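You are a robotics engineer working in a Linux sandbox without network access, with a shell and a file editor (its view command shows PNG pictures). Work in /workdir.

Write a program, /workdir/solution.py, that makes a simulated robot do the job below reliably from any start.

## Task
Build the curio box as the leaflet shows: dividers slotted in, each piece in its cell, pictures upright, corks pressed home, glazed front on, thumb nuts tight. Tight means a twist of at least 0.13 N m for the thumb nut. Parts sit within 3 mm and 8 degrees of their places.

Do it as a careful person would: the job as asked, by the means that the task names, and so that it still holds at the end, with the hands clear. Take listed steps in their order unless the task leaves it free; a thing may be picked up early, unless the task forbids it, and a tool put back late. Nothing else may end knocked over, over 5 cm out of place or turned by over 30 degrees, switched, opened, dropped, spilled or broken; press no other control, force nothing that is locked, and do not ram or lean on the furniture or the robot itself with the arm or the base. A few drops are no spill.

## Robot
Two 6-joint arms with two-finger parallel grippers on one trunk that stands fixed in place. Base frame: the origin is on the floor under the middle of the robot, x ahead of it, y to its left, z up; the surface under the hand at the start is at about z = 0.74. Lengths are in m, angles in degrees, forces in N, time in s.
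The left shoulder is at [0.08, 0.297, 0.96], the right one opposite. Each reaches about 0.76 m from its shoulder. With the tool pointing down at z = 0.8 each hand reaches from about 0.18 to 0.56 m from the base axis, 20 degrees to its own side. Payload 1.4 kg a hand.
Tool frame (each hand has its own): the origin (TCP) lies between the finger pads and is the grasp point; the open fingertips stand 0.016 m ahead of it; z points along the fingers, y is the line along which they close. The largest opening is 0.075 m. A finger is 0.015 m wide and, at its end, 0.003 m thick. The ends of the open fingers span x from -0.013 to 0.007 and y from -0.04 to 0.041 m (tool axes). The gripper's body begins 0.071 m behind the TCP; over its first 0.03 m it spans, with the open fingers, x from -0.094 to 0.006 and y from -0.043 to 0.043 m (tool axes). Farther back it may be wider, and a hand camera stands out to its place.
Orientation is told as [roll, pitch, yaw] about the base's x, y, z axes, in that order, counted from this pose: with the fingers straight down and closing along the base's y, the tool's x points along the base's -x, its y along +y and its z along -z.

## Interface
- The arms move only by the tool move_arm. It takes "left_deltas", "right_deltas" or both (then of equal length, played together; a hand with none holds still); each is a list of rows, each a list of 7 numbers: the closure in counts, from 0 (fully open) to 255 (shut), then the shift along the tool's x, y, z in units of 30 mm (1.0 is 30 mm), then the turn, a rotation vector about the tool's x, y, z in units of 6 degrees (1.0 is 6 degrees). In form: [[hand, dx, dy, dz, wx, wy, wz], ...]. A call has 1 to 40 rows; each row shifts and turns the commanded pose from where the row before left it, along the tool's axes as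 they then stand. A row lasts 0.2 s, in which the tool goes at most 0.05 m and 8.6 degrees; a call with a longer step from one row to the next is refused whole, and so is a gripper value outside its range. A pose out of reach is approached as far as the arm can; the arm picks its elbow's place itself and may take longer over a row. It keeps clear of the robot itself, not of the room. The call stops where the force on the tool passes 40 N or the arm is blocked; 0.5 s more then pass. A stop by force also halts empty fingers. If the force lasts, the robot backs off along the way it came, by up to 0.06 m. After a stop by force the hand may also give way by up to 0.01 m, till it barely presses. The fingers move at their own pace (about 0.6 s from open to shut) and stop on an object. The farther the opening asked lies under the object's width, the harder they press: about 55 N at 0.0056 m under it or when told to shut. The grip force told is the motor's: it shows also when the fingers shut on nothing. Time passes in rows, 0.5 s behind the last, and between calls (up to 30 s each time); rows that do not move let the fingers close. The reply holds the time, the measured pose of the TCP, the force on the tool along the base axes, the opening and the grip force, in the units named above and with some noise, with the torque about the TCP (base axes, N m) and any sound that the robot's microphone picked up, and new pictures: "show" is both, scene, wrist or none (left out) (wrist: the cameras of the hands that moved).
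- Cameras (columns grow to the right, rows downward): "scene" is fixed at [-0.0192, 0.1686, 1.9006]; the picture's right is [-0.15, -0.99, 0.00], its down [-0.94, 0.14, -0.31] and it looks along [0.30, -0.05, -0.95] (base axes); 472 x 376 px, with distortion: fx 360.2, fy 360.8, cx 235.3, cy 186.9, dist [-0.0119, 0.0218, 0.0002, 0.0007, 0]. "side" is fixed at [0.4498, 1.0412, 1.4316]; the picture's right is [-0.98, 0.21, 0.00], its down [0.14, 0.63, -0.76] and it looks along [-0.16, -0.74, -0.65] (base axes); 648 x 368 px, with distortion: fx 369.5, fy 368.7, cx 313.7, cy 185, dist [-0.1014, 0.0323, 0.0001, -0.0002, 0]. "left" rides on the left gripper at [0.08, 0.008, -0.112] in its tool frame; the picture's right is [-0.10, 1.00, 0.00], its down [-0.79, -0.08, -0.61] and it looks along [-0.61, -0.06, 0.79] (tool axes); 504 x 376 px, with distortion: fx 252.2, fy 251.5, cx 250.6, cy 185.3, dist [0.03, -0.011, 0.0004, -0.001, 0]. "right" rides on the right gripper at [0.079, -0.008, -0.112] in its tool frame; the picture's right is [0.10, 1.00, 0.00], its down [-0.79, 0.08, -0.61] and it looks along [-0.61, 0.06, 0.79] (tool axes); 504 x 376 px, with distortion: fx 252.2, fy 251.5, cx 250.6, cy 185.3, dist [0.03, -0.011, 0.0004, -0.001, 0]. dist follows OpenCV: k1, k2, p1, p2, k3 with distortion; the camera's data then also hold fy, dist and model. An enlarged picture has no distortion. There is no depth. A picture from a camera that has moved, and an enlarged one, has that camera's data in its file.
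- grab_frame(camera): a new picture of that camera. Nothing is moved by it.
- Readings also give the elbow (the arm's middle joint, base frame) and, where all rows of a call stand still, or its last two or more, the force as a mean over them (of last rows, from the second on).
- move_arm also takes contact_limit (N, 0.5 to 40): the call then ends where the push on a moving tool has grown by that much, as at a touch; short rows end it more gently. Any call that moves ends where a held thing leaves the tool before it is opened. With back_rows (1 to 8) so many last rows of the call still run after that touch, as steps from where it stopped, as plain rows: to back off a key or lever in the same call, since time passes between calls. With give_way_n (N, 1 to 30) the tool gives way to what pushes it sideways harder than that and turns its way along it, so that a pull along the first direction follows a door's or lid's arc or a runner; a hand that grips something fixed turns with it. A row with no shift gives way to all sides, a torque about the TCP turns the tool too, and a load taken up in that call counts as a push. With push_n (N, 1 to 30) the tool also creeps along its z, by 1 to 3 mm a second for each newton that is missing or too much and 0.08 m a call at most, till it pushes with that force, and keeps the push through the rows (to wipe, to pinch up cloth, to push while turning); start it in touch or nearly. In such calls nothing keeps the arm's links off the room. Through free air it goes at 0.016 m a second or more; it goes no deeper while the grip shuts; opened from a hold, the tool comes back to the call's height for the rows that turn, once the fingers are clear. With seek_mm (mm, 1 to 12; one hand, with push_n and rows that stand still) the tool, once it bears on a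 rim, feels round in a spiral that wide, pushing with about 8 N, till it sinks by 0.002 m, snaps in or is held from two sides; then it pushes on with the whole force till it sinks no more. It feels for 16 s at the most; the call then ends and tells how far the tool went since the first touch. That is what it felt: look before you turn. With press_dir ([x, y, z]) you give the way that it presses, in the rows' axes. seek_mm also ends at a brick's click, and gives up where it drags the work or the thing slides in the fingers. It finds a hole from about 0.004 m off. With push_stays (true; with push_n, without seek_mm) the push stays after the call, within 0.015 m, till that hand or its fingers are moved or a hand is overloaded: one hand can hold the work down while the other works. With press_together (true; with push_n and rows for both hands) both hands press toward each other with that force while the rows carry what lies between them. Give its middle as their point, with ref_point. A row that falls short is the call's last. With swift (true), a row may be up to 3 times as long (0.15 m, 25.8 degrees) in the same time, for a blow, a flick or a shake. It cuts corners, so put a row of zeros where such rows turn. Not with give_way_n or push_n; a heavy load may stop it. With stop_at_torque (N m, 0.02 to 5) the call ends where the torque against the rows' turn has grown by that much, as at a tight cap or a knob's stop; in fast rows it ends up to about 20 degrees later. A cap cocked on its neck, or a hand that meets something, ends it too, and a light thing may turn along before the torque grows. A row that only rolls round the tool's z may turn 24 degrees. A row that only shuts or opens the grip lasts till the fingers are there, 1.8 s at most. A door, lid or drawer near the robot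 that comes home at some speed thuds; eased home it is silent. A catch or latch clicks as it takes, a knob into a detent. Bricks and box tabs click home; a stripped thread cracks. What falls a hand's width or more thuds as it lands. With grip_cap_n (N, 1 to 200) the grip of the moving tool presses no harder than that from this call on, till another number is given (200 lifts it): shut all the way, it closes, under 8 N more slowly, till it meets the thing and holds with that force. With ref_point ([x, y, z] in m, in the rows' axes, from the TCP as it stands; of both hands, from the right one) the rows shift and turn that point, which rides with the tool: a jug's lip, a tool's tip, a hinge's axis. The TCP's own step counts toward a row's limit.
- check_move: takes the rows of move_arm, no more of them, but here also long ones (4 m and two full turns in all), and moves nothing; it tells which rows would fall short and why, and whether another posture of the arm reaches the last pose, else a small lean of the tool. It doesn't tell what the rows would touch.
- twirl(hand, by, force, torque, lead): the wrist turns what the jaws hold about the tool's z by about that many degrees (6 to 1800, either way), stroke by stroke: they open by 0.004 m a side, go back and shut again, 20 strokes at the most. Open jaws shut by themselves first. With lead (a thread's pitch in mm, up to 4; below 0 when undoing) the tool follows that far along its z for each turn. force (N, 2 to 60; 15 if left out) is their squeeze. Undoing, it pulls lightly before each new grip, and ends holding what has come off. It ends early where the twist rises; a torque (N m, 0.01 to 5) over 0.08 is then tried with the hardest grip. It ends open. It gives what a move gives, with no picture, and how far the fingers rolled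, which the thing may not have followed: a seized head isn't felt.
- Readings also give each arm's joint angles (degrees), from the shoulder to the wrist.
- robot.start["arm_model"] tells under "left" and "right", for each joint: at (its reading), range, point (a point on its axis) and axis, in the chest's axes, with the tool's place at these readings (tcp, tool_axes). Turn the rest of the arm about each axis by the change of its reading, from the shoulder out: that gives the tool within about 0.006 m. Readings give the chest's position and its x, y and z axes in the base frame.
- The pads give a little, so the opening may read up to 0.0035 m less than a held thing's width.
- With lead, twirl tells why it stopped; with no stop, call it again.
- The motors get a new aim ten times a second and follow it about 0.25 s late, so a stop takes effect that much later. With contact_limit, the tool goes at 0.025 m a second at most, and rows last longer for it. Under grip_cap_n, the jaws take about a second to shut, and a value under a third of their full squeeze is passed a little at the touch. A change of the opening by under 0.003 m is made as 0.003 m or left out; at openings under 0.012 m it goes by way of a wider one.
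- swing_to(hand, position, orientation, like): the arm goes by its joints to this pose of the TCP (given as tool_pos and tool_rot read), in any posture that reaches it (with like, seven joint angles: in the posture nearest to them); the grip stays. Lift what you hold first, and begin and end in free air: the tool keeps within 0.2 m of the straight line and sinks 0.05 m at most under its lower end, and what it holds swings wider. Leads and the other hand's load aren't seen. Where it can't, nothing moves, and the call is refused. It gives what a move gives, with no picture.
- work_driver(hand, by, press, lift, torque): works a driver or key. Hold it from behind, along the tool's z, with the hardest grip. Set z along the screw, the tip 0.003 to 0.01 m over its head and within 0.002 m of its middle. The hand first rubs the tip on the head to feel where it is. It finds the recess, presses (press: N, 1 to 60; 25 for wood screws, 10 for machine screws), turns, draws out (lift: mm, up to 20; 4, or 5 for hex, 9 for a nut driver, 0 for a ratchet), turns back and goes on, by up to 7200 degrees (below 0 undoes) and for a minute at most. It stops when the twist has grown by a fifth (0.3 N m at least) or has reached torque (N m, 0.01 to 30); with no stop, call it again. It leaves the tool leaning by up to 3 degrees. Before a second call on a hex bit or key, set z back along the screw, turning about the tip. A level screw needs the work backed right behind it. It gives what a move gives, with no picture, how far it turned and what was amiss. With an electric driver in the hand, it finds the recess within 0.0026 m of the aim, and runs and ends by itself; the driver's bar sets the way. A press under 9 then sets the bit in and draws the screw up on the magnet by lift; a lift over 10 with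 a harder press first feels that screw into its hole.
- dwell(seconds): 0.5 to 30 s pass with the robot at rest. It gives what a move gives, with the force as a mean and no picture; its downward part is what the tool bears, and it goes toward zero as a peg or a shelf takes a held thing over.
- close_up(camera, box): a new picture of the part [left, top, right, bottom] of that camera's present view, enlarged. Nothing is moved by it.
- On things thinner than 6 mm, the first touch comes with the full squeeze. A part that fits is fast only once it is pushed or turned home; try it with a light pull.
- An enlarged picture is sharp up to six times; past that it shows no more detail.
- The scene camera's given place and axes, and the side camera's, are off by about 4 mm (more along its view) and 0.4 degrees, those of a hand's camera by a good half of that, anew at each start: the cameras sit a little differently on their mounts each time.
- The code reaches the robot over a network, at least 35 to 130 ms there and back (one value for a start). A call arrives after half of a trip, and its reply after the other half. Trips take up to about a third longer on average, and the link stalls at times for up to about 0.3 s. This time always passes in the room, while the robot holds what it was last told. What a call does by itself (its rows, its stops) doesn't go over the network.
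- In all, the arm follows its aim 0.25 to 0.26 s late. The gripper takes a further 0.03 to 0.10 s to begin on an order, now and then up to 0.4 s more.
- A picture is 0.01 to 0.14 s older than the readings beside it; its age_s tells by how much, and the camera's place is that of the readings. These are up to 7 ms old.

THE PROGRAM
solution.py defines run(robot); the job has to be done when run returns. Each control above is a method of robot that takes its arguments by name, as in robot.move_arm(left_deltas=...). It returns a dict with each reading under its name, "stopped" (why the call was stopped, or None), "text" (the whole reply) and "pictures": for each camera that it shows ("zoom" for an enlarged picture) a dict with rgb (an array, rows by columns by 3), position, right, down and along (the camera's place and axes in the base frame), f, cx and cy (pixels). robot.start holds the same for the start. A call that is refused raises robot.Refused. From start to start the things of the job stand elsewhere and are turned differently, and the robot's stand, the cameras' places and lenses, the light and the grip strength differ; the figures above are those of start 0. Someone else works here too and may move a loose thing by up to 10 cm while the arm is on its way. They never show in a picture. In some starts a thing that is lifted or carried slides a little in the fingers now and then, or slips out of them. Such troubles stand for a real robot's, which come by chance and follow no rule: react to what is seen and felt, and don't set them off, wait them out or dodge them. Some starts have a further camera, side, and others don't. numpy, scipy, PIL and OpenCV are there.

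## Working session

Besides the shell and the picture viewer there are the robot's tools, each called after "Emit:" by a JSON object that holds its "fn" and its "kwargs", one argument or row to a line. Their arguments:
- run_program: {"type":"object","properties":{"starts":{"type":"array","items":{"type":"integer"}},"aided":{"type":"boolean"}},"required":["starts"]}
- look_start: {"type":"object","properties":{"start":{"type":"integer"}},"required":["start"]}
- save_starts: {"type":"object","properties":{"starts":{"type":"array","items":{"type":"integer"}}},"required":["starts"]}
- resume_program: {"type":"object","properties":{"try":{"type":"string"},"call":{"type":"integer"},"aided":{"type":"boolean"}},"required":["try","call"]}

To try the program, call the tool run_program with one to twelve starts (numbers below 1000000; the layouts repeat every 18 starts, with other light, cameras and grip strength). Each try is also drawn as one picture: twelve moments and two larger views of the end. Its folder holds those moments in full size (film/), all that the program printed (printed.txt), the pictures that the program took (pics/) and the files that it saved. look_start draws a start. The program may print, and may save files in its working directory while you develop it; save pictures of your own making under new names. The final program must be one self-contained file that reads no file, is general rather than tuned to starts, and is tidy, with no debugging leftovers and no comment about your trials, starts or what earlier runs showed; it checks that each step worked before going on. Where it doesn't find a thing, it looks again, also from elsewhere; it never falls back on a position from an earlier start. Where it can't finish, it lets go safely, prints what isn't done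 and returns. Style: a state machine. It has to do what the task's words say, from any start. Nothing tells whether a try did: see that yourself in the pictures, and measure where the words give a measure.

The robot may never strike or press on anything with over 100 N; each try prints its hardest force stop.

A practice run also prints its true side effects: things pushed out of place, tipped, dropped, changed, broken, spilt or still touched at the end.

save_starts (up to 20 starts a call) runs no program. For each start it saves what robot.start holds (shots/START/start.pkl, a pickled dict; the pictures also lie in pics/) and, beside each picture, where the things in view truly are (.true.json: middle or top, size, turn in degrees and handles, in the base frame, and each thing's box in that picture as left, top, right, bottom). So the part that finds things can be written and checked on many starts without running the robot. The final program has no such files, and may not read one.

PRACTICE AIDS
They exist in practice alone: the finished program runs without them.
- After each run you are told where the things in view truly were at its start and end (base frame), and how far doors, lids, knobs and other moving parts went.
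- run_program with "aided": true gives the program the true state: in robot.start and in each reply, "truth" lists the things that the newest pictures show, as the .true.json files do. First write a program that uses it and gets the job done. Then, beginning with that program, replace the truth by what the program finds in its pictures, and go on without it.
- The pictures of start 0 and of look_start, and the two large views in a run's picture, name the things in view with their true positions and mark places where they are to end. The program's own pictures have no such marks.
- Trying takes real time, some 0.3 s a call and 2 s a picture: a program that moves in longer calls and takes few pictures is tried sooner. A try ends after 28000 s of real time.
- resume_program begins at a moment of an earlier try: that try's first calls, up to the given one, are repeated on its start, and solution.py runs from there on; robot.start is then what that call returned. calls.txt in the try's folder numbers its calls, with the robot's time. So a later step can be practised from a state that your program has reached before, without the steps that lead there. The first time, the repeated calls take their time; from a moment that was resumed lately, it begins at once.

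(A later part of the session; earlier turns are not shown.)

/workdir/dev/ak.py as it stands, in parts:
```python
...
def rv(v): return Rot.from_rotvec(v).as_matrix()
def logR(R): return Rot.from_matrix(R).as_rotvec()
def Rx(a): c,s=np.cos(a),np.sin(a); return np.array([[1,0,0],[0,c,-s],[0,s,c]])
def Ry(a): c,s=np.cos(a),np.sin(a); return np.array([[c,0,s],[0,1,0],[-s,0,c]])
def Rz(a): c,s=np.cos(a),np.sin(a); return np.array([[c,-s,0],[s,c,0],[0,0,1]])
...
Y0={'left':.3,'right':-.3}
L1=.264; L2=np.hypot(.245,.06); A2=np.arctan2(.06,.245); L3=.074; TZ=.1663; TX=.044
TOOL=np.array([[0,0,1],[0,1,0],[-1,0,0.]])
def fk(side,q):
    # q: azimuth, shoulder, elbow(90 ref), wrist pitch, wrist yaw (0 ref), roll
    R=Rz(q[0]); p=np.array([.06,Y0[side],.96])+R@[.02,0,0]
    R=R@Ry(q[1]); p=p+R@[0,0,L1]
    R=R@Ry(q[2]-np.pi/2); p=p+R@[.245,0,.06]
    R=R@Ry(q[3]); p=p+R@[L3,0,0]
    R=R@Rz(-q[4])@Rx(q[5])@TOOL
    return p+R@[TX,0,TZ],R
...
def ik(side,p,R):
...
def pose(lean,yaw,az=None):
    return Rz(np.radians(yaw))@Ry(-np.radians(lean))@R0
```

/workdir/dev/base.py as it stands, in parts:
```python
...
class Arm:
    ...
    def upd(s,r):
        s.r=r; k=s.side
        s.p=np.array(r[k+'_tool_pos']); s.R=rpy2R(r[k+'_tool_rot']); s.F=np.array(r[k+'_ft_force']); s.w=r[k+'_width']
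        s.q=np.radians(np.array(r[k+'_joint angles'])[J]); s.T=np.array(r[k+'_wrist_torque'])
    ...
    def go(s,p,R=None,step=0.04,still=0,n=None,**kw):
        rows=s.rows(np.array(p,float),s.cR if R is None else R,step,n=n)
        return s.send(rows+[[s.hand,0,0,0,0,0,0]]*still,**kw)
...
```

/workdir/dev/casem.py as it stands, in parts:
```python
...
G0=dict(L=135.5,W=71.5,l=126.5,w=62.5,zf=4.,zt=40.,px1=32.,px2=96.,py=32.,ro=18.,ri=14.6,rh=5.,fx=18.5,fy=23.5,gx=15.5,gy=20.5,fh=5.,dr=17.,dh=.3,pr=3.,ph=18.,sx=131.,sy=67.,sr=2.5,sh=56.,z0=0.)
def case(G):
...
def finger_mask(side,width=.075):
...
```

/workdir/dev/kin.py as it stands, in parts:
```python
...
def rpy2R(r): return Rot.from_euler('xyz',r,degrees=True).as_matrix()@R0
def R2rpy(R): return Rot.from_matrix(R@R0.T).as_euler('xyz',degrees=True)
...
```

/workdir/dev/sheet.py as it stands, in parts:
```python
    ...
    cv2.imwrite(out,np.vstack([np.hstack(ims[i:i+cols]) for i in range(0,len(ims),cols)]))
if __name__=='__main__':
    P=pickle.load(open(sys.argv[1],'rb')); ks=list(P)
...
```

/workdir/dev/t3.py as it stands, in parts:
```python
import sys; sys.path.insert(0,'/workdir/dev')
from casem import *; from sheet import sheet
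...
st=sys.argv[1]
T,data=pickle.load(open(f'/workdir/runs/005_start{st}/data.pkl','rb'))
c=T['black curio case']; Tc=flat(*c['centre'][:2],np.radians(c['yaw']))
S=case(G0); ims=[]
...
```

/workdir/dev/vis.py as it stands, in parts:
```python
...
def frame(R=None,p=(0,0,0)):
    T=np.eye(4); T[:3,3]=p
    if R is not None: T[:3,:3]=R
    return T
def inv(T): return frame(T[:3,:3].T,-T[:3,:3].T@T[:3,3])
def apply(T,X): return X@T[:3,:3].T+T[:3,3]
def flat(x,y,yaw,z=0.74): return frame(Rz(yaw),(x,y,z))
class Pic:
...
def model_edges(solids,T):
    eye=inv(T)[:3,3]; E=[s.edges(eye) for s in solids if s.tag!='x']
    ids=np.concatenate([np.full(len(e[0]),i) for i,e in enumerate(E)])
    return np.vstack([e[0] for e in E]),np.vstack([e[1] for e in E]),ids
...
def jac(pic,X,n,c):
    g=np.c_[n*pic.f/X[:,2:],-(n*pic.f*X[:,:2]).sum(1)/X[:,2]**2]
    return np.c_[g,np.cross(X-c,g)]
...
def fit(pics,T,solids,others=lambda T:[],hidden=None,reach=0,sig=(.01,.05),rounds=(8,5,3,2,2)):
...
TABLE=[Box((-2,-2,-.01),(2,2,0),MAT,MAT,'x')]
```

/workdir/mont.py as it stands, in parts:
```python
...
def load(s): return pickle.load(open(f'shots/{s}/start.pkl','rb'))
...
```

View /workdir/v/a.png

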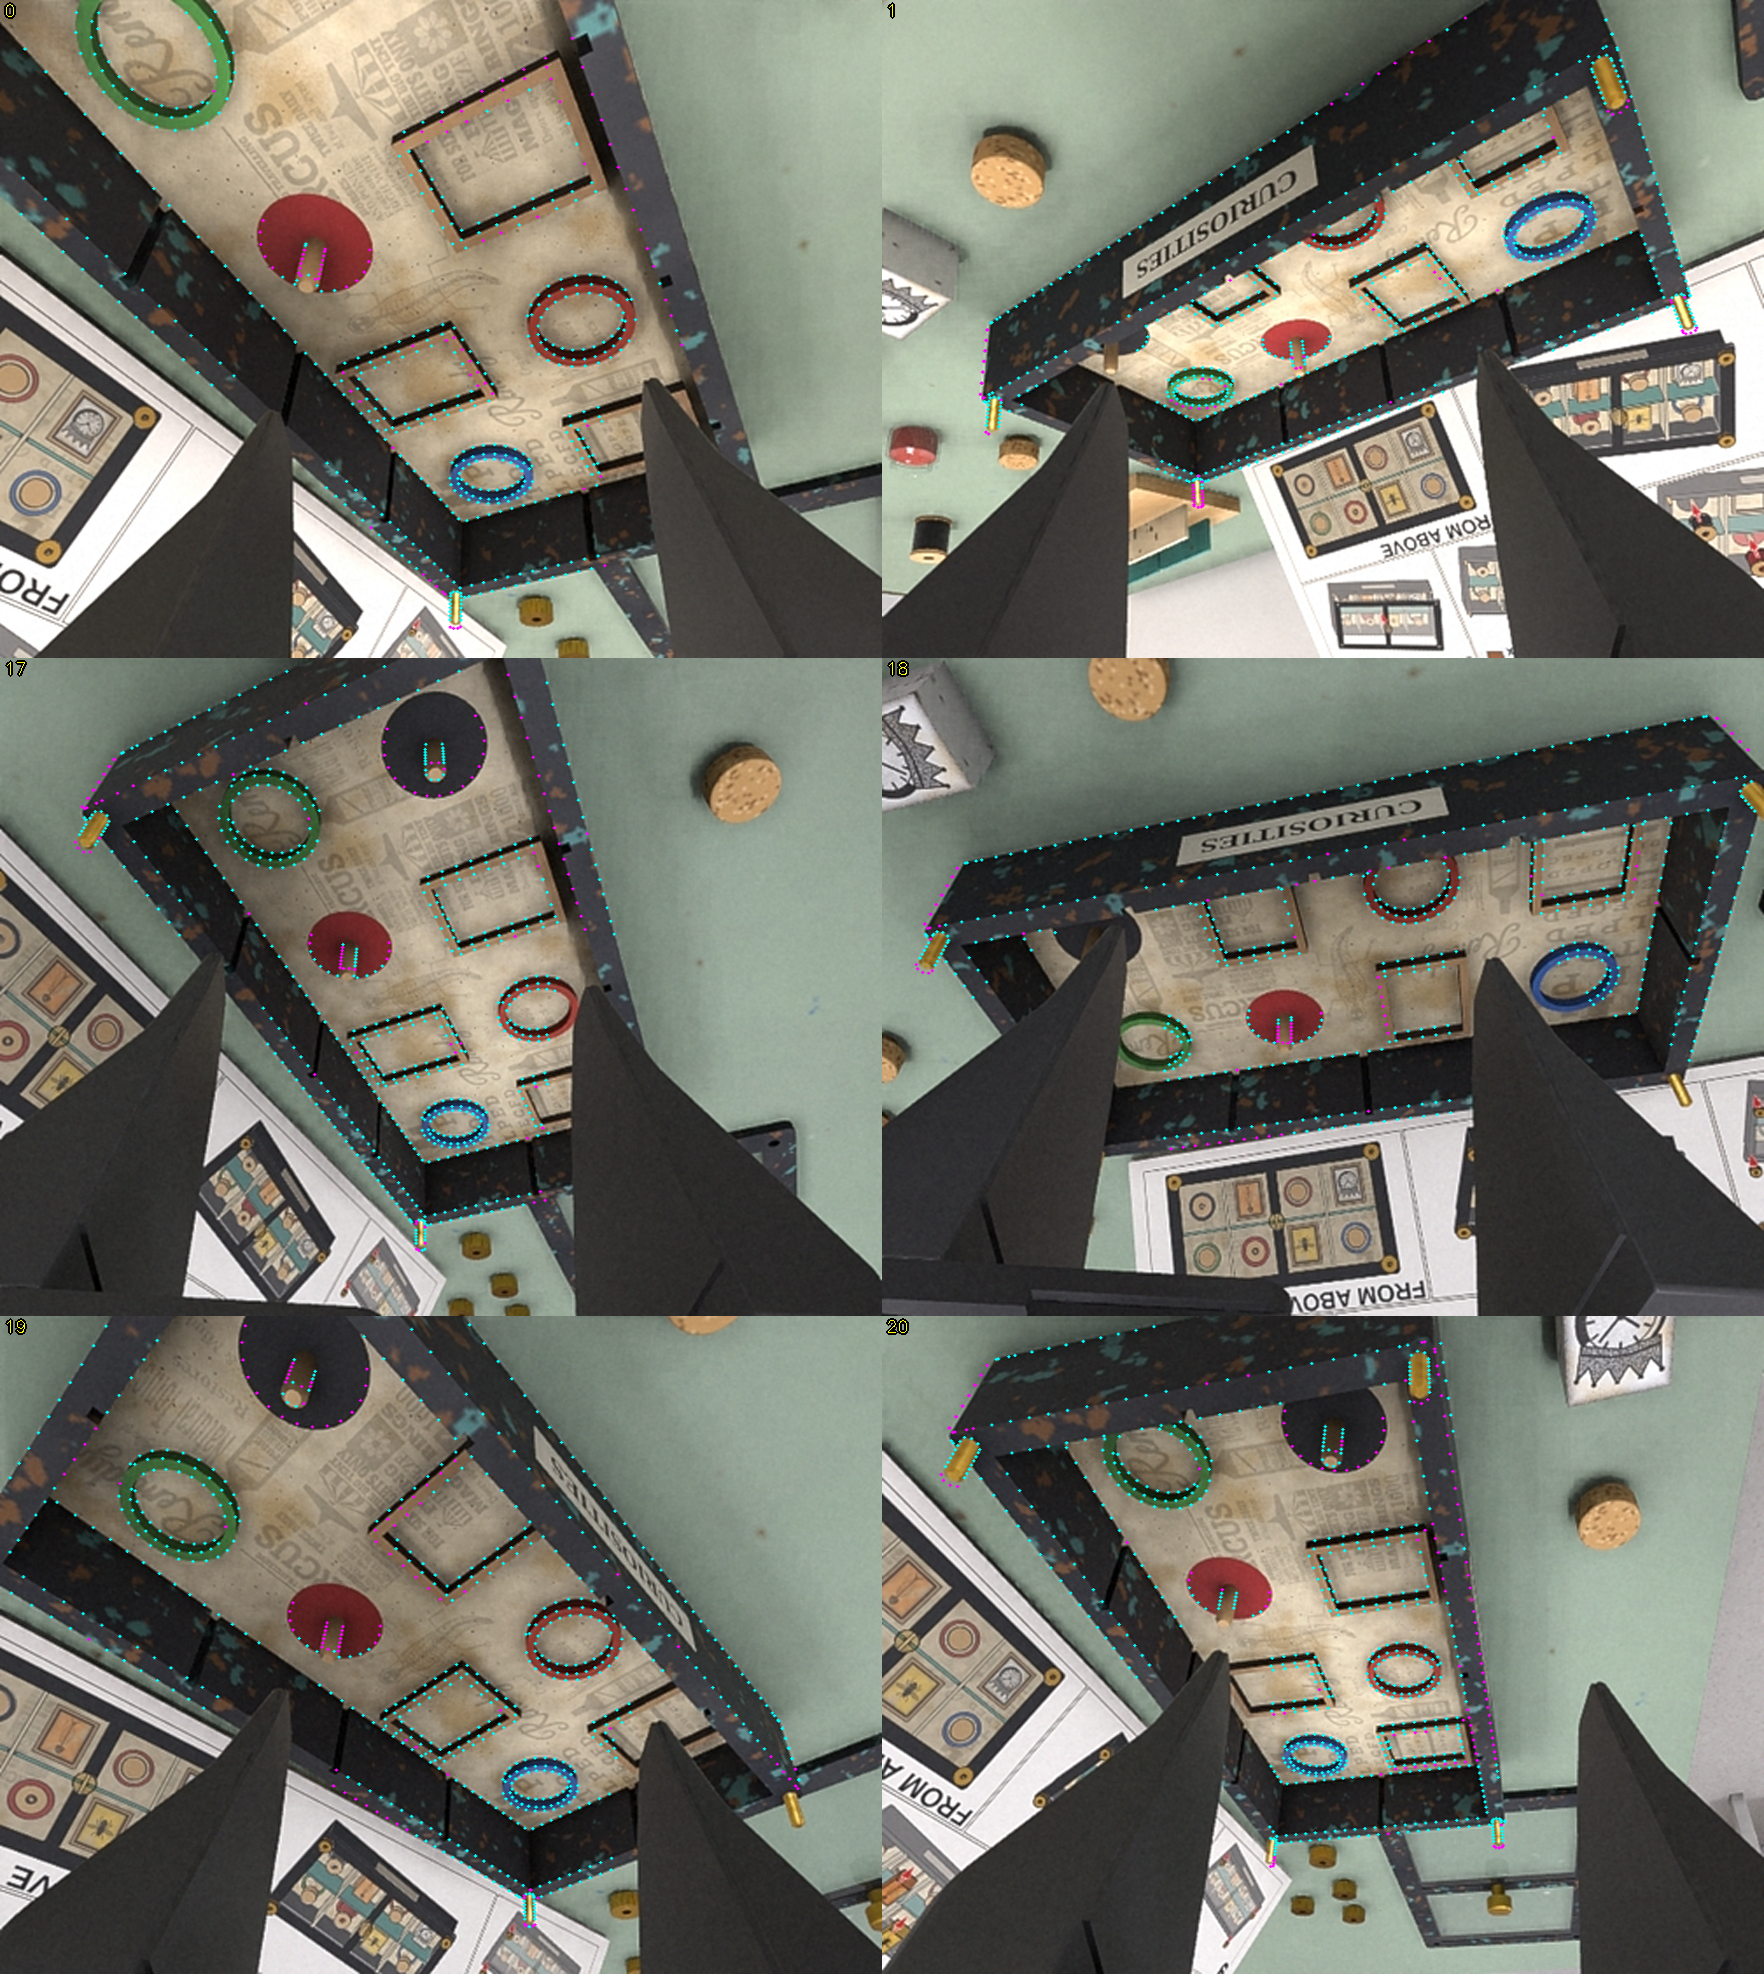

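```bash
cd /workdir; cat > dev/t4.py <<'E'
import sys; sys.path.insert(0,'/workdir/dev')
from casem import *
import pickle,time
np.set_printoptions(precision=2,suppress=True,linewidth=160)
def bundle(model,G,views,free,iters=4,others=lambda T:[(T,TABLE)],rounds=(4,3,2)):
    G=dict(G); base=model(G)
    for s in base:
        if isinstance(s,Box): s.n=[int(round(L/s.step+.01)) for L in s.hi-s.lo]
    def mk(G):
        S=model(G)
        for a,b in zip(S,base):
            if isinstance(a,Box): a.n=b.n
        return S
    for it in range(iters):
        S=mk(G); Sd=[mk({**G,k:G[k]+.01}) for k in free]; A=np.zeros((len(free),)*2); b=np.zeros(len(free)); sc=[]
        for v in views:
            v['T'],I=fit(v['pics'],v['T'],S,v.get('others',others),v.get('hidden'),rounds=rounds,sig=v.get('sig',(.01,.05))); T=v['T']; sc.append((I['score'],I['rms']))
            P0=model_edges(S,T)[0]; dP=np.array([(model_edges(s,T)[0]-P0)/.01 for s in Sd]); Jp=[];Jg=[]
            for p,E in zip(v['pics'],I['Es']):
                j=jac(p,apply(T,E['P']),E['n'],T[:3,3]); Jp.append(j); Jg.append(np.einsum('knj,nj->nk',dP[:,E['idx']]@T[:3,:3].T,j[:,:3]))
            Jp=np.vstack(Jp);Jg=np.vstack(Jg); w=np.concatenate([m[1] for m in I['M']])/(1+(I['r']/(1.5 if it<iters-2 else .7))**2)**2; r=I['r']
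            Hpp=Jp.T@(Jp*w[:,None])+np.diag(np.repeat(v.get('sig',(.01,.05)),3)**-2.); Hpg=Jp.T@(Jg*w[:,None]); K=np.linalg.solve(Hpp,Hpg)
            A+=Jg.T@(Jg*w[:,None])-Hpg.T@K; b+=Jg.T@(w*r)-K.T@(Jp.T@(w*r))
        d=np.linalg.solve(A+np.eye(len(free))*.05,b)
        for k,x in zip(free,d): G[k]+=x
        print(np.mean(sc,0),' '.join(f'{k}={G[k]:.2f}' for k in free),flush=True)
    return G
if __name__=='__main__':
    G=dict(G0,gx=16.5,gy=21.5,fx=19.5,fy=24.5,ph=22,sh=55); views=[]
    for st in (9,4,10):
        T,data=pickle.load(open(f'/workdir/runs/005_start{st}/data.pkl','rb'))
        c=T['black curio case']; Tc=flat(*c['centre'][:2],np.radians(c['yaw']))
        for i,d in enumerate(data):
            full=Pic(d['full']); h=finger_mask(d['side'])
            T1,I=fit([full],inv(full.T)@Tc,case(G),lambda T:[(T,TABLE)],h,reach=40)
            if I['score']<.6: print('bad',st,i,I['score']); continue
            views.append(dict(pics=[Pic(z) for z in d['zs']],T=T1,hidden=h,st=st,i=i,side=d['side'],r=d['r'],cam=full.T,Tc=Tc,cp=d['cp'],cR=d['cR']))
    G=bundle(case,G,views[::2]+views[1::16],[k for k in G if k not in('px2','dh','z0')],iters=5)
    for v in views:
        v['T'],I=fit(v['pics'],v['T'],case(G),lambda T:[(T,TABLE)],v['hidden'],rounds=(4,3,2))
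    pickle.dump([{k:x for k,x in v.items() if k not in('pics','hidden')} for v in views],open('/workdir/dev/kin_obs.pkl','wb'))
E
time python3 dev/t4.py
```

```text
bad 4 19 0.5538922155688623
bad 4 20 0.36503067484662577
bad 4 21 0.2254601226993865
bad 10 16 0.3218707015130674
bad 10 17 0.3946980854197349
bad 10 18 0.5385802469135802
bad 10 20 0.42773722627737226
bad 10 21 0.276657060518732
bad 10 22 0.47360912981455067
bad 10 24 0.4172661870503597
bad 10 25 0.2693877551020408
bad 10 27 0.2772133526850508
bad 10 29 0.5194610778443114
bad 10 31 0.38045375218150085
[0.79 0.41] L=135.46 W=71.46 l=126.49 w=62.47 zf=5.16 zt=40.96 px1=32.00 py=32.00 ro=17.94 ri=14.59 rh=4.79 fx=19.12 fy=24.11 gx=15.68 gy=20.69 fh=4.81 dr=17.56 pr=3.30 ph=21.63 sx=131.04 sy=66.99 sr=2.44 sh=55.42
[0.89 0.25] L=135.44 W=71.46 l=126.50 w=62.48 zf=5.25 zt=41.05 px1=32.00 py=32.00 ro=17.94 ri=14.59 rh=4.78 fx=19.07 fy=24.07 gx=15.64 gy=20.65 fh=4.82 dr=17.68 pr=3.39 ph=21.46 sx=131.05 sy=66.99 sr=2.42 sh=55.15
[0.89 0.25] L=135.44 W=71.46 l=126.50 w=62.48 zf=5.27 zt=41.06 px1=32.00 py=32.00 ro=17.94 ri=14.59 rh=4.78 fx=19.07 fy=24.06 gx=15.64 gy=20.64 fh=4.82 dr=17.70 pr=3.41 ph=21.35 sx=131.05 sy=66.99 sr=2.42 sh=55.05
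[0.89 0.25] L=135.47 W=71.48 l=126.49 w=62.49 zf=5.20 zt=40.98 px1=32.00 py=32.00 ro=17.94 ri=14.59 rh=4.79 fx=19.06 fy=24.06 gx=15.64 gy=20.65 fh=4.82 dr=17.70 pr=3.42 ph=21.31 sx=131.05 sy=66.99 sr=2.42 sh=54.95
[0.89 0.25] L=135.48 W=71.49 l=126.49 w=62.49 zf=5.18 zt=40.96 px1=32.00 py=32.00 ro=17.94 ri=14.59 rh=4.79 fx=19.06 fy=24.06 gx=15.64 gy=20.66 fh=4.82 dr=17.69 pr=3.43 ph=21.29 sx=131.05 sy=66.98 sr=2.43 sh=54.91
real	0m37.550s
user	0m40.606s
sys	0m1.291s
```

```bash
cd /workdir; cat > dev/t5.py <<'E'
import sys; sys.path.insert(0,'/workdir/dev')
from casem import *
import pickle,time
G=dict(G0); G.update(zf=5.2,zt=41,ro=18,ri=14.6,rh=4.8,fx=19.1,fy=24.1,gx=15.6,gy=20.6,fh=4.8,dr=17.7,pr=3.45,ph=21.3,sh=55)
S=case(G); out=[]
for st in (9,4,10):
    T,data=pickle.load(open(f'/workdir/runs/005_start{st}/data.pkl','rb'))
    c=T['black curio case']; Tc=flat(*c['centre'][:2],np.radians(c['yaw']))
    for i,d in enumerate(data):
        full=Pic(d['full']); h=finger_mask(d['side']); best=None
        for a in (0,-3,3,-6,6):
            T1,I=fit([full],frame(Rz(np.radians(a)))@inv(full.T)@Tc,S,lambda T:[(T,TABLE)],h,reach=56)
            if best is None or I['score']>best[1]['score']: best=T1,I
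            if I['score']>.8: break
        T1,I=fit([full]+[Pic(z) for z in d['zs']],best[0],S,lambda T:[(T,TABLE)],h,rounds=(4,3,2))
        if I['score']<.75: print('bad',st,i,I['score']); continue
        out.append(dict(T=T1,st=st,i=i,side=d['side'],r=d['r'],cam=full.T,Tc=Tc,cp=d['cp'],cR=d['cR']))
pickle.dump(out,open('/workdir/dev/kin_obs.pkl','wb'))
E
python3 dev/t5.py
cat > dev/t6.py <<'E'
import sys; sys.path.insert(0,'/workdir/dev')
from vis import *; import ak, pickle
from ak import *
from kin import rpy2R
from scipy.optimize import least_squares
np.set_printoptions(precision=2,suppress=True,linewidth=200)
O=pickle.load(open('/workdir/dev/kin_obs.pkl','rb'))
def chain(side,q):
    R=Rz(q[0]); p=np.array([.06,Y0[side],.96]); A=[R[:,2]];P=[p]; p=p+R@[.02,0,0]; A.append(R[:,1]);P.append(p)
    R=R@Ry(q[1]); p=p+R@[0,0,L1]; A.append(R[:,1]);P.append(p)
    R=R@Ry(q[2]-np.pi/2); p=p+R@[.245,0,.06]; A.append(R[:,1]);P.append(p)
    R=R@Ry(q[3]); p=p+R@[L3,0,0]; A.append(-R[:,2]);P.append(p)
    R=R@Rz(-q[4]); A.append(R[:,0]);P.append(p); R=R@Rx(q[5])@TOOL
    return np.array(A),np.array(P),p+R@[TX,0,TZ],R
def torque(side,q):
    A,P,p,R=chain(side,q)
    M=[(1,1.47,(P[1]+P[2])/2),(2,.98,(P[2]*.5+P[3]*.5)),(3,.47,(P[3]+P[4])/2),(4,.4,P[4]),(5,.65,P[4]+R[:,2]*.075)]
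    return np.array([sum(A[j]@np.cross(c-P[j],[0,0,-9.81*m]) for k,m,c in M if k>=j) for j in range(6)])
for st in (9,4,10):
  for side in ('left','right'):
    o=[v for v in O if v['st']==st and v['side']==side]
    for v in o:
        p=np.array(v['r'][side+'_tool_pos']);R=rpy2R(v['r'][side+'_tool_rot']); v['X']=inv(frame(R,p))@v['cam']
    X=frame(Rot.from_matrix([v['X'][:3,:3] for v in o]).mean().as_matrix(),np.mean([v['X'][:3,3] for v in o],0))
    for v in o:
        t=v['cam']@inv(X); v['q']=ik(side,t[:3,3],t[:3,:3]); v['tau']=torque(side,v['q']); v['qc']=ik(side,v['cp'],v['cR'])
    def res(x,mode,ret=False):
        out=[]; Tc=o[0]['Tc']@flat(*x[12:15],x[15]); Xc=X@frame(rv(x[9:12]),x[6:9])
        for v in o:
            q=v['q']+x[:6]
            if mode>=1: q=q+x[16:22]*v['tau']
            if mode>=2: q=q+x[22:28]*np.tanh((v['qc']-v['q'])/.001)
            p,R=fk(side,q); C=frame(R,p)@Xc; Ct=Tc@inv(v['T']); 
            tcp=Ct@inv(Xc)
            out.append(np.r_[(tcp[:3,3]-p)*1e3,np.degrees(logR(Ct[:3,:3]@C[:3,:3].T))])
        out=np.array(out)
        if ret: return out
        return np.r_[(out/[.3,.3,.3,.07,.07,.07]).ravel(),x[:6]/.05,x[6:9]/.003,x[9:12]/.005,x[12:14]/.0004,x[14]/.005,x[15]/.0005,x[16:22]/.02,x[22:28]/.005]
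    for mode in (0,1,2):
        s=least_squares(res,np.zeros(28),args=(mode,),x_scale=.001); x=s.x; r=res(x,mode,True)
        print(st,side,mode,'rms',r.std(0),'off',np.degrees(x[:6]),'cam',x[6:9]*1e3,np.degrees(x[9:12]),'comp',np.degrees(x[16:22]),'bl',np.degrees(x[22:28]))
print(X, np.array([v['tau'] for v in o]))
E
python3 dev/t6.py
```

```text
bad 4 19 0.5623100303951368
bad 4 21 0.5010737294201861
bad 4 22 0.5233064014916097
9 left 0 rms [0.4  0.61 0.7  0.07 0.04 0.1 ] off [-0.9  -0.14  0.6  -1.33 -1.83 -0.45] cam [-0.1  -1.14 -0.22] [ 0.19 -0.16 -0.13] comp [0. 0. 0. 0. 0. 0.] bl [0. 0. 0. 0. 0. 0.]
9 left 1 rms [0.38 0.61 0.59 0.07 0.04 0.1 ] off [-0.92 -0.87  0.26 -1.05 -1.85 -0.47] cam [-0.09 -2.19  0.49] [ 0.14 -0.16 -0.13] comp [0.   0.05 0.04 0.41 0.37 0.  ] bl [0. 0. 0. 0. 0. 0.]
9 left 2 rms [0.34 0.41 0.48 0.08 0.05 0.07] off [-0.95 -0.92  0.52 -1.06 -1.88 -0.48] cam [ 0.11 -2.33  0.18] [ 0.15 -0.18 -0.15] comp [ 0.    0.06 -0.01  0.35  0.41 -0.  ] bl [-0.09 -0.03  0.02  0.01  0.01 -0.  ]
9 right 0 rms [0.79 0.79 0.85 0.06 0.08 0.15] off [-0.11  0.67 -0.01  1.1   0.98 -1.12] cam [ 0.14 -1.    0.95] [-0.04 -0.1  -0.08] comp [0. 0. 0. 0. 0. 0.] bl [0. 0. 0. 0. 0. 0.]
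9 right 1 rms [0.71 0.76 0.87 0.07 0.08 0.15] off [-0.12  0.62 -1.28  1.05  0.92 -1.17] cam [ 0.06 -1.15  0.95] [ 0.02 -0.14 -0.11] comp [-0.    0.01  0.2   0.49 -0.81  0.  ] bl [0. 0. 0. 0. 0. 0.]
9 right 2 rms [0.58 0.65 0.83 0.06 0.07 0.1 ] off [-0.1   0.65 -0.33  0.99  0.95 -1.17] cam [-0.14 -0.92  0.41] [-0.06 -0.13 -0.11] comp [ 0.    0.02  0.02  0.61 -0.11  0.  ] bl [-0.08 -0.03  0.02  0.04  0.04  0.07]
4 left 0 rms [0.87 0.98 0.98 0.1  0.09 0.1 ] off [ 0.68  0.77 -0.52  3.94 -0.79 -0.36] cam [2.54 3.63 1.64] [-0.    0.05 -0.04] comp [0. 0. 0. 0. 0. 0.] bl [0. 0. 0. 0. 0. 0.]
4 left 1 rms [0.69 1.13 0.8  0.06 0.19 0.1 ] off [ 0.67  2.25 -4.86  3.79 -0.8  -0.27] cam [2.85 4.59 1.22] [ 0.11  0.03 -0.06] comp [-0.   -0.09  0.75  0.04 -1.32  0.  ] bl [0. 0. 0. 0. 0. 0.]
4 left 2 rms [0.67 0.93 0.74 0.06 0.18 0.1 ] off [ 0.68  2.46 -5.66  3.76 -0.81 -0.33] cam [2.62 5.01 0.35] [ 0.07  0.04 -0.05] comp [ 0.   -0.09  0.88 -0.06 -1.13  0.  ] bl [-0.16 -0.03 -0.03  0.   -0.02 -0.05]
4 right 0 rms [0.91 1.28 1.09 0.06 0.04 0.11] off [-2.15  1.6  -1.49  5.36 -1.31 -0.09] cam [0.58 3.17 2.53] [0.06 0.15 0.09] comp [0. 0. 0. 0. 0. 0.] bl [0. 0. 0. 0. 0. 0.]
4 right 1 rms [0.88 1.28 0.81 0.11 0.11 0.11] off [-2.12  2.97 -0.72  5.25 -1.26 -0.17] cam [0.15 3.84 2.04] [0.13 0.23 0.15] comp [ 0.   -0.08 -0.23  0.22 -0.81  0.  ] bl [0. 0. 0. 0. 0. 0.]
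4 right 2 rms [0.75 1.05 0.77 0.12 0.11 0.08] off [-2.15  3.26 -0.47  5.25 -1.26 -0.24] cam [0.22 3.87 0.8 ] [0.1  0.25 0.17] comp [ 0.   -0.09 -0.32  0.26 -0.79  0.  ] bl [-0.14 -0.    0.03  0.06 -0.06 -0.08]
10 left 0 rms [0.59 0.74 0.47 0.09 0.12 0.12] off [-0.23  0.46 -0.07 -0.08 -0.6   1.86] cam [1.52 1.24 1.25] [-0.08  0.07  0.05] comp [0. 0. 0. 0. 0. 0.] bl [0. 0. 0. 0. 0. 0.]
10 left 1 rms [0.45 0.68 0.32 0.06 0.06 0.12] off [-0.25 -0.11 -0.17  0.21 -0.62  1.81] cam [1.65 0.72 1.72] [-0.08  0.09  0.06] comp [ 0.    0.06 -0.03  1.03 -0.45  0.  ] bl [0. 0. 0. 0. 0. 0.]
10 left 2 rms [0.28 0.46 0.31 0.06 0.06 0.06] off [-0.29  0.02 -0.29  0.19 -0.62  1.89] cam [1.84 0.66 1.31] [-0.08  0.08  0.04] comp [ 0.    0.05 -0.01  0.88 -0.47  0.  ] bl [-0.12 -0.03 -0.02 -0.02  0.    0.  ]
10 right 0 rms [0.74 0.54 0.31 0.07 0.06 0.17] off [-0.67  0.62 -0.18  0.8  -0.22 -4.42] cam [ 0.35 -0.9   5.93] [-0.03  0.13  0.04] comp [0. 0. 0. 0. 0. 0.] bl [0. 0. 0. 0. 0. 0.]
10 right 1 rms [0.71 0.47 0.29 0.08 0.07 0.16] off [-0.69  0.43 -0.99  0.88 -0.24 -4.45] cam [ 0.43 -1.39  6.21] [0.01 0.11 0.02] comp [ 0.    0.02  0.12  0.41 -0.52  0.  ] bl [0. 0. 0. 0. 0. 0.]
10 right 2 rms [0.54 0.45 0.26 0.08 0.08 0.11] off [-0.69  0.5  -0.97  0.81 -0.25 -4.53] cam [ 0.14 -1.53  5.63] [0.01 0.1  0.02] comp [-0.    0.02  0.11  0.43 -0.19 -0.  ] bl [-0.08 -0.02  0.   -0.    0.06  0.05]
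[[ 0.1  -0.79 -0.61  0.08]
 [ 1.    0.08  0.06 -0.01]
 [ 0.   -0.61  0.79 -0.11]
 [ 0.    0.    0.    1.  ]] [[ 0.   11.99  5.19  0.21 -0.04 -0.  ]
 [ 0.    9.15  5.09  0.54  0.02  0.  ]
 [ 0.    8.8   5.02  0.47  0.09  0.  ]
 [ 0.   10.55  5.13  0.16 -0.01  0.  ]
 [ 0.    8.63  5.08  0.5   0.15 -0.  ]
 [ 0.   11.06  5.12  0.15 -0.06 -0.  ]
 [ 0.   10.71  5.14  0.25 -0.02 -0.  ]
 [ 0.    7.6   4.99  0.58  0.13 -0.  ]
 [ 0.   10.06  5.18  0.26 -0.06 -0.  ]
 [ 0.   11.39  5.17  0.22 -0.07 -0.  ]
 [ 0.    6.72  5.19  0.41  0.19  0.  ]
 [ 0.   11.58  5.07  0.1  -0.02 -0.  ]
 [ 0.    9.28  5.04  0.08 -0.04 -0.  ]
 [ 0.    8.07  5.18  0.46 -0.05  0.  ]
 [ 0.    5.97  5.3   0.53  0.11 -0.  ]
 [ 0.   12.18  5.03  0.06 -0.06  0.  ]]
```

```bash
cd /workdir; cat > solution.py <<'E'
import sys; sys.path.insert(0,'/workdir/dev')
from base import *
import ak
def run(robot):
    log=[]; out=[]
    R=Arm(robot,'right',log)
    p0=np.array([0.45,-0.15,0.88]); R0_=ak.pose(15,0)
    r=robot.swing_to(hand='right',position=list(p0),orientation=list(R2rpy(R0_))); R.upd(r); R.cp=p0; R.cR=R0_
    open('swing.txt','w').write(r['text'])
    cam=robot.start['pictures']['right']; 
    q0=ak.ik('right',p0,R0_)
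    def goq(q,still=0):
        p,Rm=ak.fk('right',q); r=R.go(p,Rm,still=still,show='wrist'); c=r['pictures']['right']
        out.append((q.copy(),{k:v for k,v in c.items() if k!='rgb'},R.p.copy(),R.R.copy(),R.q.copy(),R.F.copy(),r['time']))
    goq(q0)
    for step,n in ((.06,16),(.15,8),(.4,3)):
        for sg in (1,-1,-1,1):
            for i in range(n//2 if False else n):
                q0=q0+sg*np.radians(step)*np.array([1,1,1,1.5,1.5,1.5]); goq(q0)
    for i in range(3): goq(q0,5)
    pickle.dump(out,open('out.pkl','wb'))
E
```

```text
(no output)
```

Emit:
{"fn": "run_program", "kwargs": {
  "starts": [9]
}}

```text
start 9: the program ran to its end; ended at 93 s after 113 calls; force stops 0; side effects: none; picture: runs/006_start9/film.png
truly, at the start (base frame, m): black curio case middle [0.481, 0.041, 0.769], turned -93.0 degrees; long divider middle [0.67, -0.317, 0.762], turned -82.0 degrees; short divider middle [0.626, -0.243, 0.762], turned -82.0 degrees; short divider middle [0.647, -0.401, 0.762], turned -82.0 degrees; short divider middle [0.603, -0.326, 0.762], turned -82.0 degrees; red pigment jar middle [0.435, -0.22, 0.751], turned 112.0 degrees; blue pigment jar middle [0.375, -0.282, 0.751], turned -143.0 degrees; green pigment jar middle [0.38, -0.457, 0.751], turned 46.0 degrees; red cotton reel middle [0.319, -0.386, 0.755], turned 46.0 degrees; black cotton reel middle [0.516, -0.352, 0.755], turned -49.0 degrees; fish picture block middle [0.356, -0.158, 0.753], turned -43.0 degrees; bee picture block middle [0.382, -0.372, 0.753], turned -117.0 degrees; watch picture block middle [0.353, -0.075, 0.753], turned 0.0 degrees; glazed front middle [0.44, 0.357, 0.753], turned -94.0 degrees; cork stopper middle [0.484, -0.188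, 0.748], turned 72.0 degrees; cork stopper middle [0.354, 0.002, 0.748], turned -158.0 degrees
truly, at the end (base frame, m): black curio case middle [0.481, 0.041, 0.769], turned -93.0 degrees; long divider middle [0.67, -0.317, 0.762], turned -82.0 degrees; short divider middle [0.626, -0.243, 0.762], turned -82.0 degrees; short divider middle [0.647, -0.401, 0.762], turned -82.0 degrees; short divider middle [0.603, -0.326, 0.762], turned -82.0 degrees; red pigment jar middle [0.435, -0.22, 0.751], turned 112.0 degrees; blue pigment jar middle [0.375, -0.282, 0.751], turned -143.0 degrees; green pigment jar middle [0.38, -0.457, 0.751], turned 46.0 degrees; red cotton reel middle [0.319, -0.386, 0.755], turned 46.0 degrees; black cotton reel middle [0.516, -0.352, 0.755], turned -49.0 degrees; fish picture block middle [0.356, -0.158, 0.753], turned -43.0 degrees; bee picture block middle [0.382, -0.372, 0.753], turned -117.0 degrees; watch picture block middle [0.353, -0.075, 0.753], turned 0.0 degrees; glazed front middle [0.44, 0.357, 0.753], turned -94.0 degrees; cork stopper middle [0.484, -0.188, 0.748], turned 72.0 degrees; cork stopper middle [0.354, 0.002, 0.748], turned -158.0 degrees
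```

```bash
cd /workdir; cat > dev/plot.py <<'E'
import numpy as np,cv2
def plot(series,out,h=170,w=1400):
    ims=[]
    for name,ys in series:
        im=np.full((h,w,3),255,np.uint8); ys=[np.asarray(y,float) for y in ys]; lo=min(np.nanmin(y) for y in ys); hi=max(np.nanmax(y) for y in ys)+1e-9
        if lo<0<hi: y0=int(h-10-(0-lo)/(hi-lo)*(h-20)); cv2.line(im,(0,y0),(w,y0),(200,200,200))
        for y,c in zip(ys,[(255,0,0),(0,0,255),(0,150,0),(0,0,0)]):
            P=np.c_[60+np.arange(len(y))*(w-70)/max(1,len(y)-1),h-10-(y-lo)/(hi-lo)*(h-20)].astype(np.int32); cv2.polylines(im,[P],False,c,1,cv2.LINE_AA)
            for p in P: cv2.circle(im,tuple(int(v) for v in p),2,c,-1)
        cv2.putText(im,f'{hi:.2f}',(0,14),0,.45,(0,0,0)); cv2.putText(im,f'{lo:.2f}',(0,h-4),0,.45,(0,0,0)); cv2.putText(im,name,(0,h//2),0,.5,(0,0,0)); im[-1]=0; ims.append(im)
    cv2.imwrite(out,np.vstack(ims))
E
cat > dev/t7.py <<'E'
import sys,glob; sys.path.insert(0,'/workdir/dev')
from vis import *; from ak import *; from plot import plot; import pickle
d=sorted(glob.glob('/workdir/runs/*'))[-1]; print(open(d+'/swing.txt').read()[-700:])
O=pickle.load(open(d+'/out.pkl','rb'))
C=[Pic({**o[1],'rgb':np.zeros((8,8,3),np.uint8)}).T for o in O]
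Xs=[inv(frame(o[3],o[2]))@c for o,c in zip(O,C)]
X=frame(Rot.from_matrix([x[:3,:3] for x in Xs]).mean().as_matrix(),np.mean([x[:3,3] for x in Xs],0))
q=np.degrees([ik('right',(c@inv(X))[:3,3],(c@inv(X))[:3,:3]) for c in C]); qc=np.degrees([o[0] for o in O])
plot([(f'j{j+1}',[qc[:,j]-qc[0,j],q[:,j]-qc[0,j]]) for j in range(6)],'/workdir/v/a.png',h=220)
e=qc-q; print(e.max(0),e.min(0))
E
python3 dev/t7.py
```

```text
time: 1.0
left_tool_pos: [0.2914, 0.4212, 0.994]
left_tool_rot: [0.7, -0.4, 0.3]
left_ft_force: [0.4, 0.9, 0.7]
left_wrist_torque: [0.0, -0.02, 0.02]
left_width: 0.075
left_finger_force: 0.1
left_joint angles: [-23.5, 5.7, 0.0, 95.3, 78.3, 90.5, -23.3]
left_elbow: [0.102, 0.318, 1.223]
right_tool_pos: [0.4487, -0.1482, 0.8795]
right_tool_rot: [0.0, -15.0, 0.5]
right_ft_force: [-4.6, -2.4, -1.1]
right_wrist_torque: [0.06, 0.06, 0.03]
right_width: 0.075
right_finger_force: 0.2
right_joint angles: [21.4, 30.7, 0.0, 87.8, 47.5, 95.3, 20.2]
right_elbow: [0.2041, -0.244, 1.187]
chest position: [0.0, -0.0002, 0.9599]
chest axes: [[1.0, 0.0, 0.0], [0.0, 1.0, 0.0], [0.0, 0.0, 1.0]]
[0.34922403 0.61271085 0.43848928 0.59543205 0.64310625 0.44586311] [-0.35304628 -0.60823462 -0.49320771 -0.48685025 -0.52501914 -0.5149881 ]
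```

View /workdir/v/a.png

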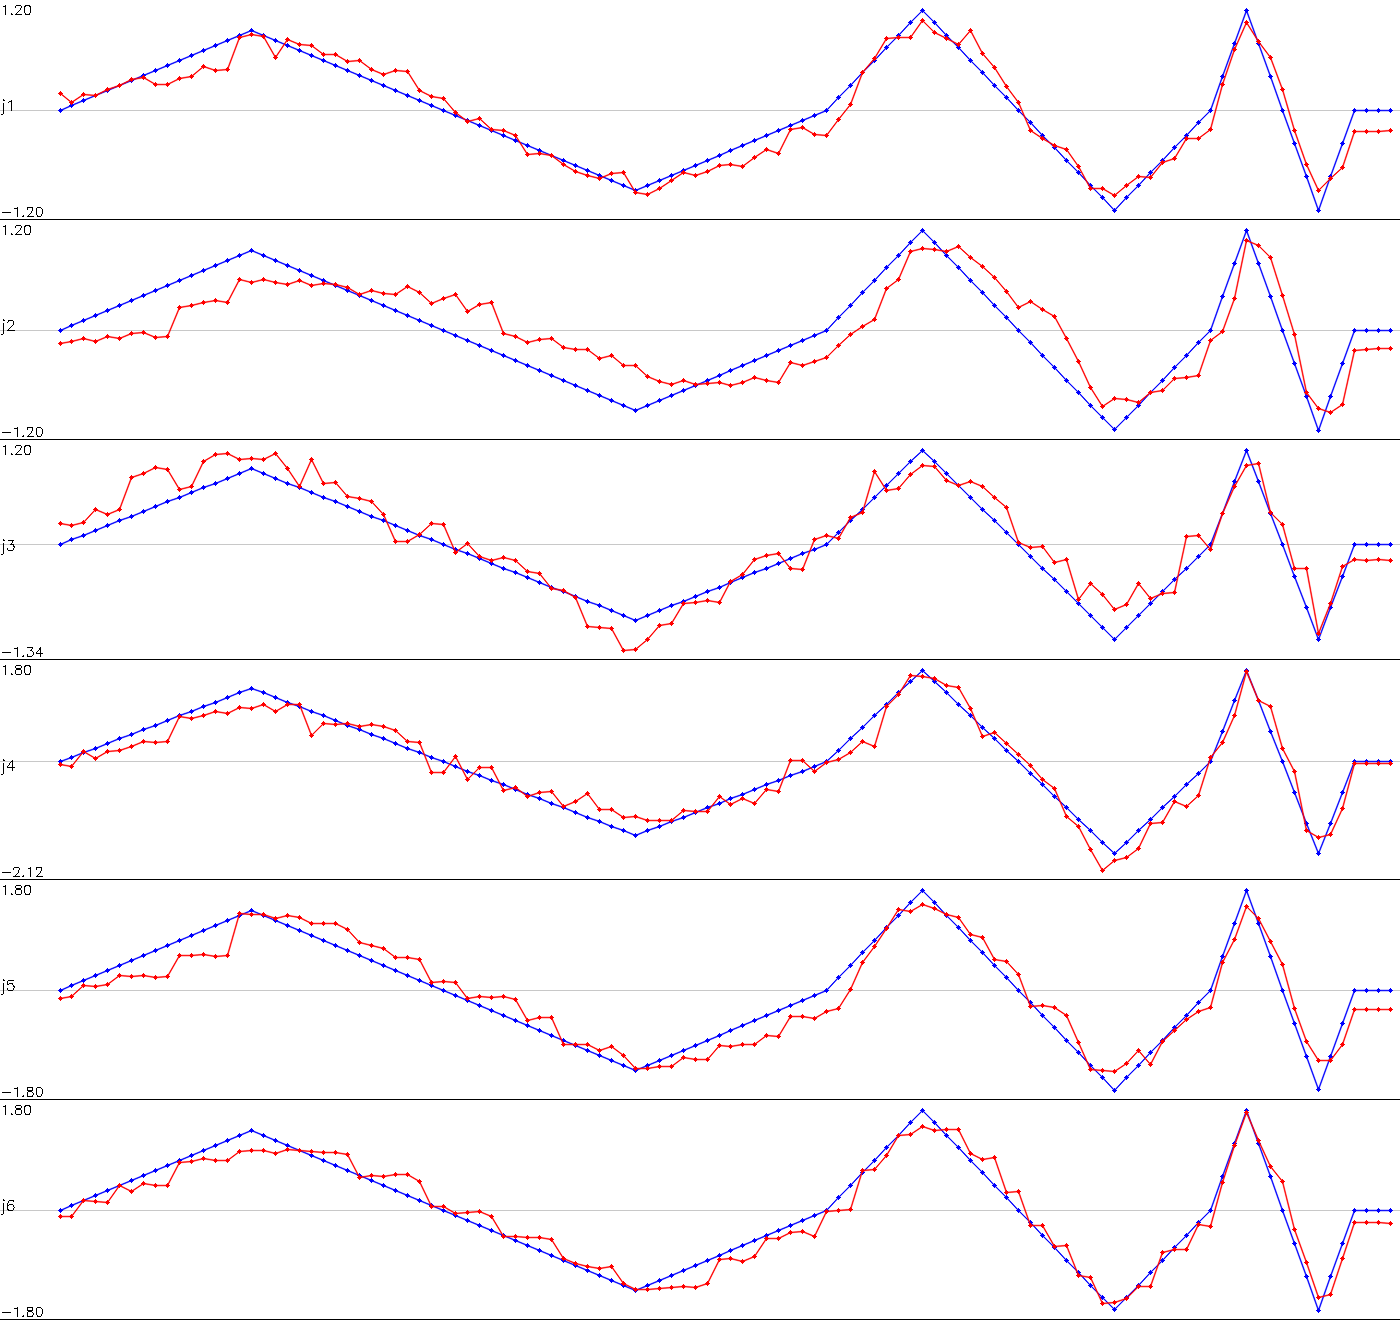

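```bash
cd /workdir; cat >> dev/t7.py <<'E'
pc=np.array([fk('right',o[0])[0] for o in O]); pm=np.array([o[2] for o in O]); F=np.array([o[5] for o in O]); t=np.array([o[6] for o in O])
plot([('xyz'[j],[(pc[:,j]-pc[0,j])*1e3,(pm[:,j]-pc[0,j])*1e3]) for j in range(3)]+[('e',((pm-pc)*1e3).T),('F',F.T),('dt',[np.diff(t)])],'/workdir/v/a.png',h=200)
E
python3 dev/t7.py >/dev/null
```

```text
(no output)
```

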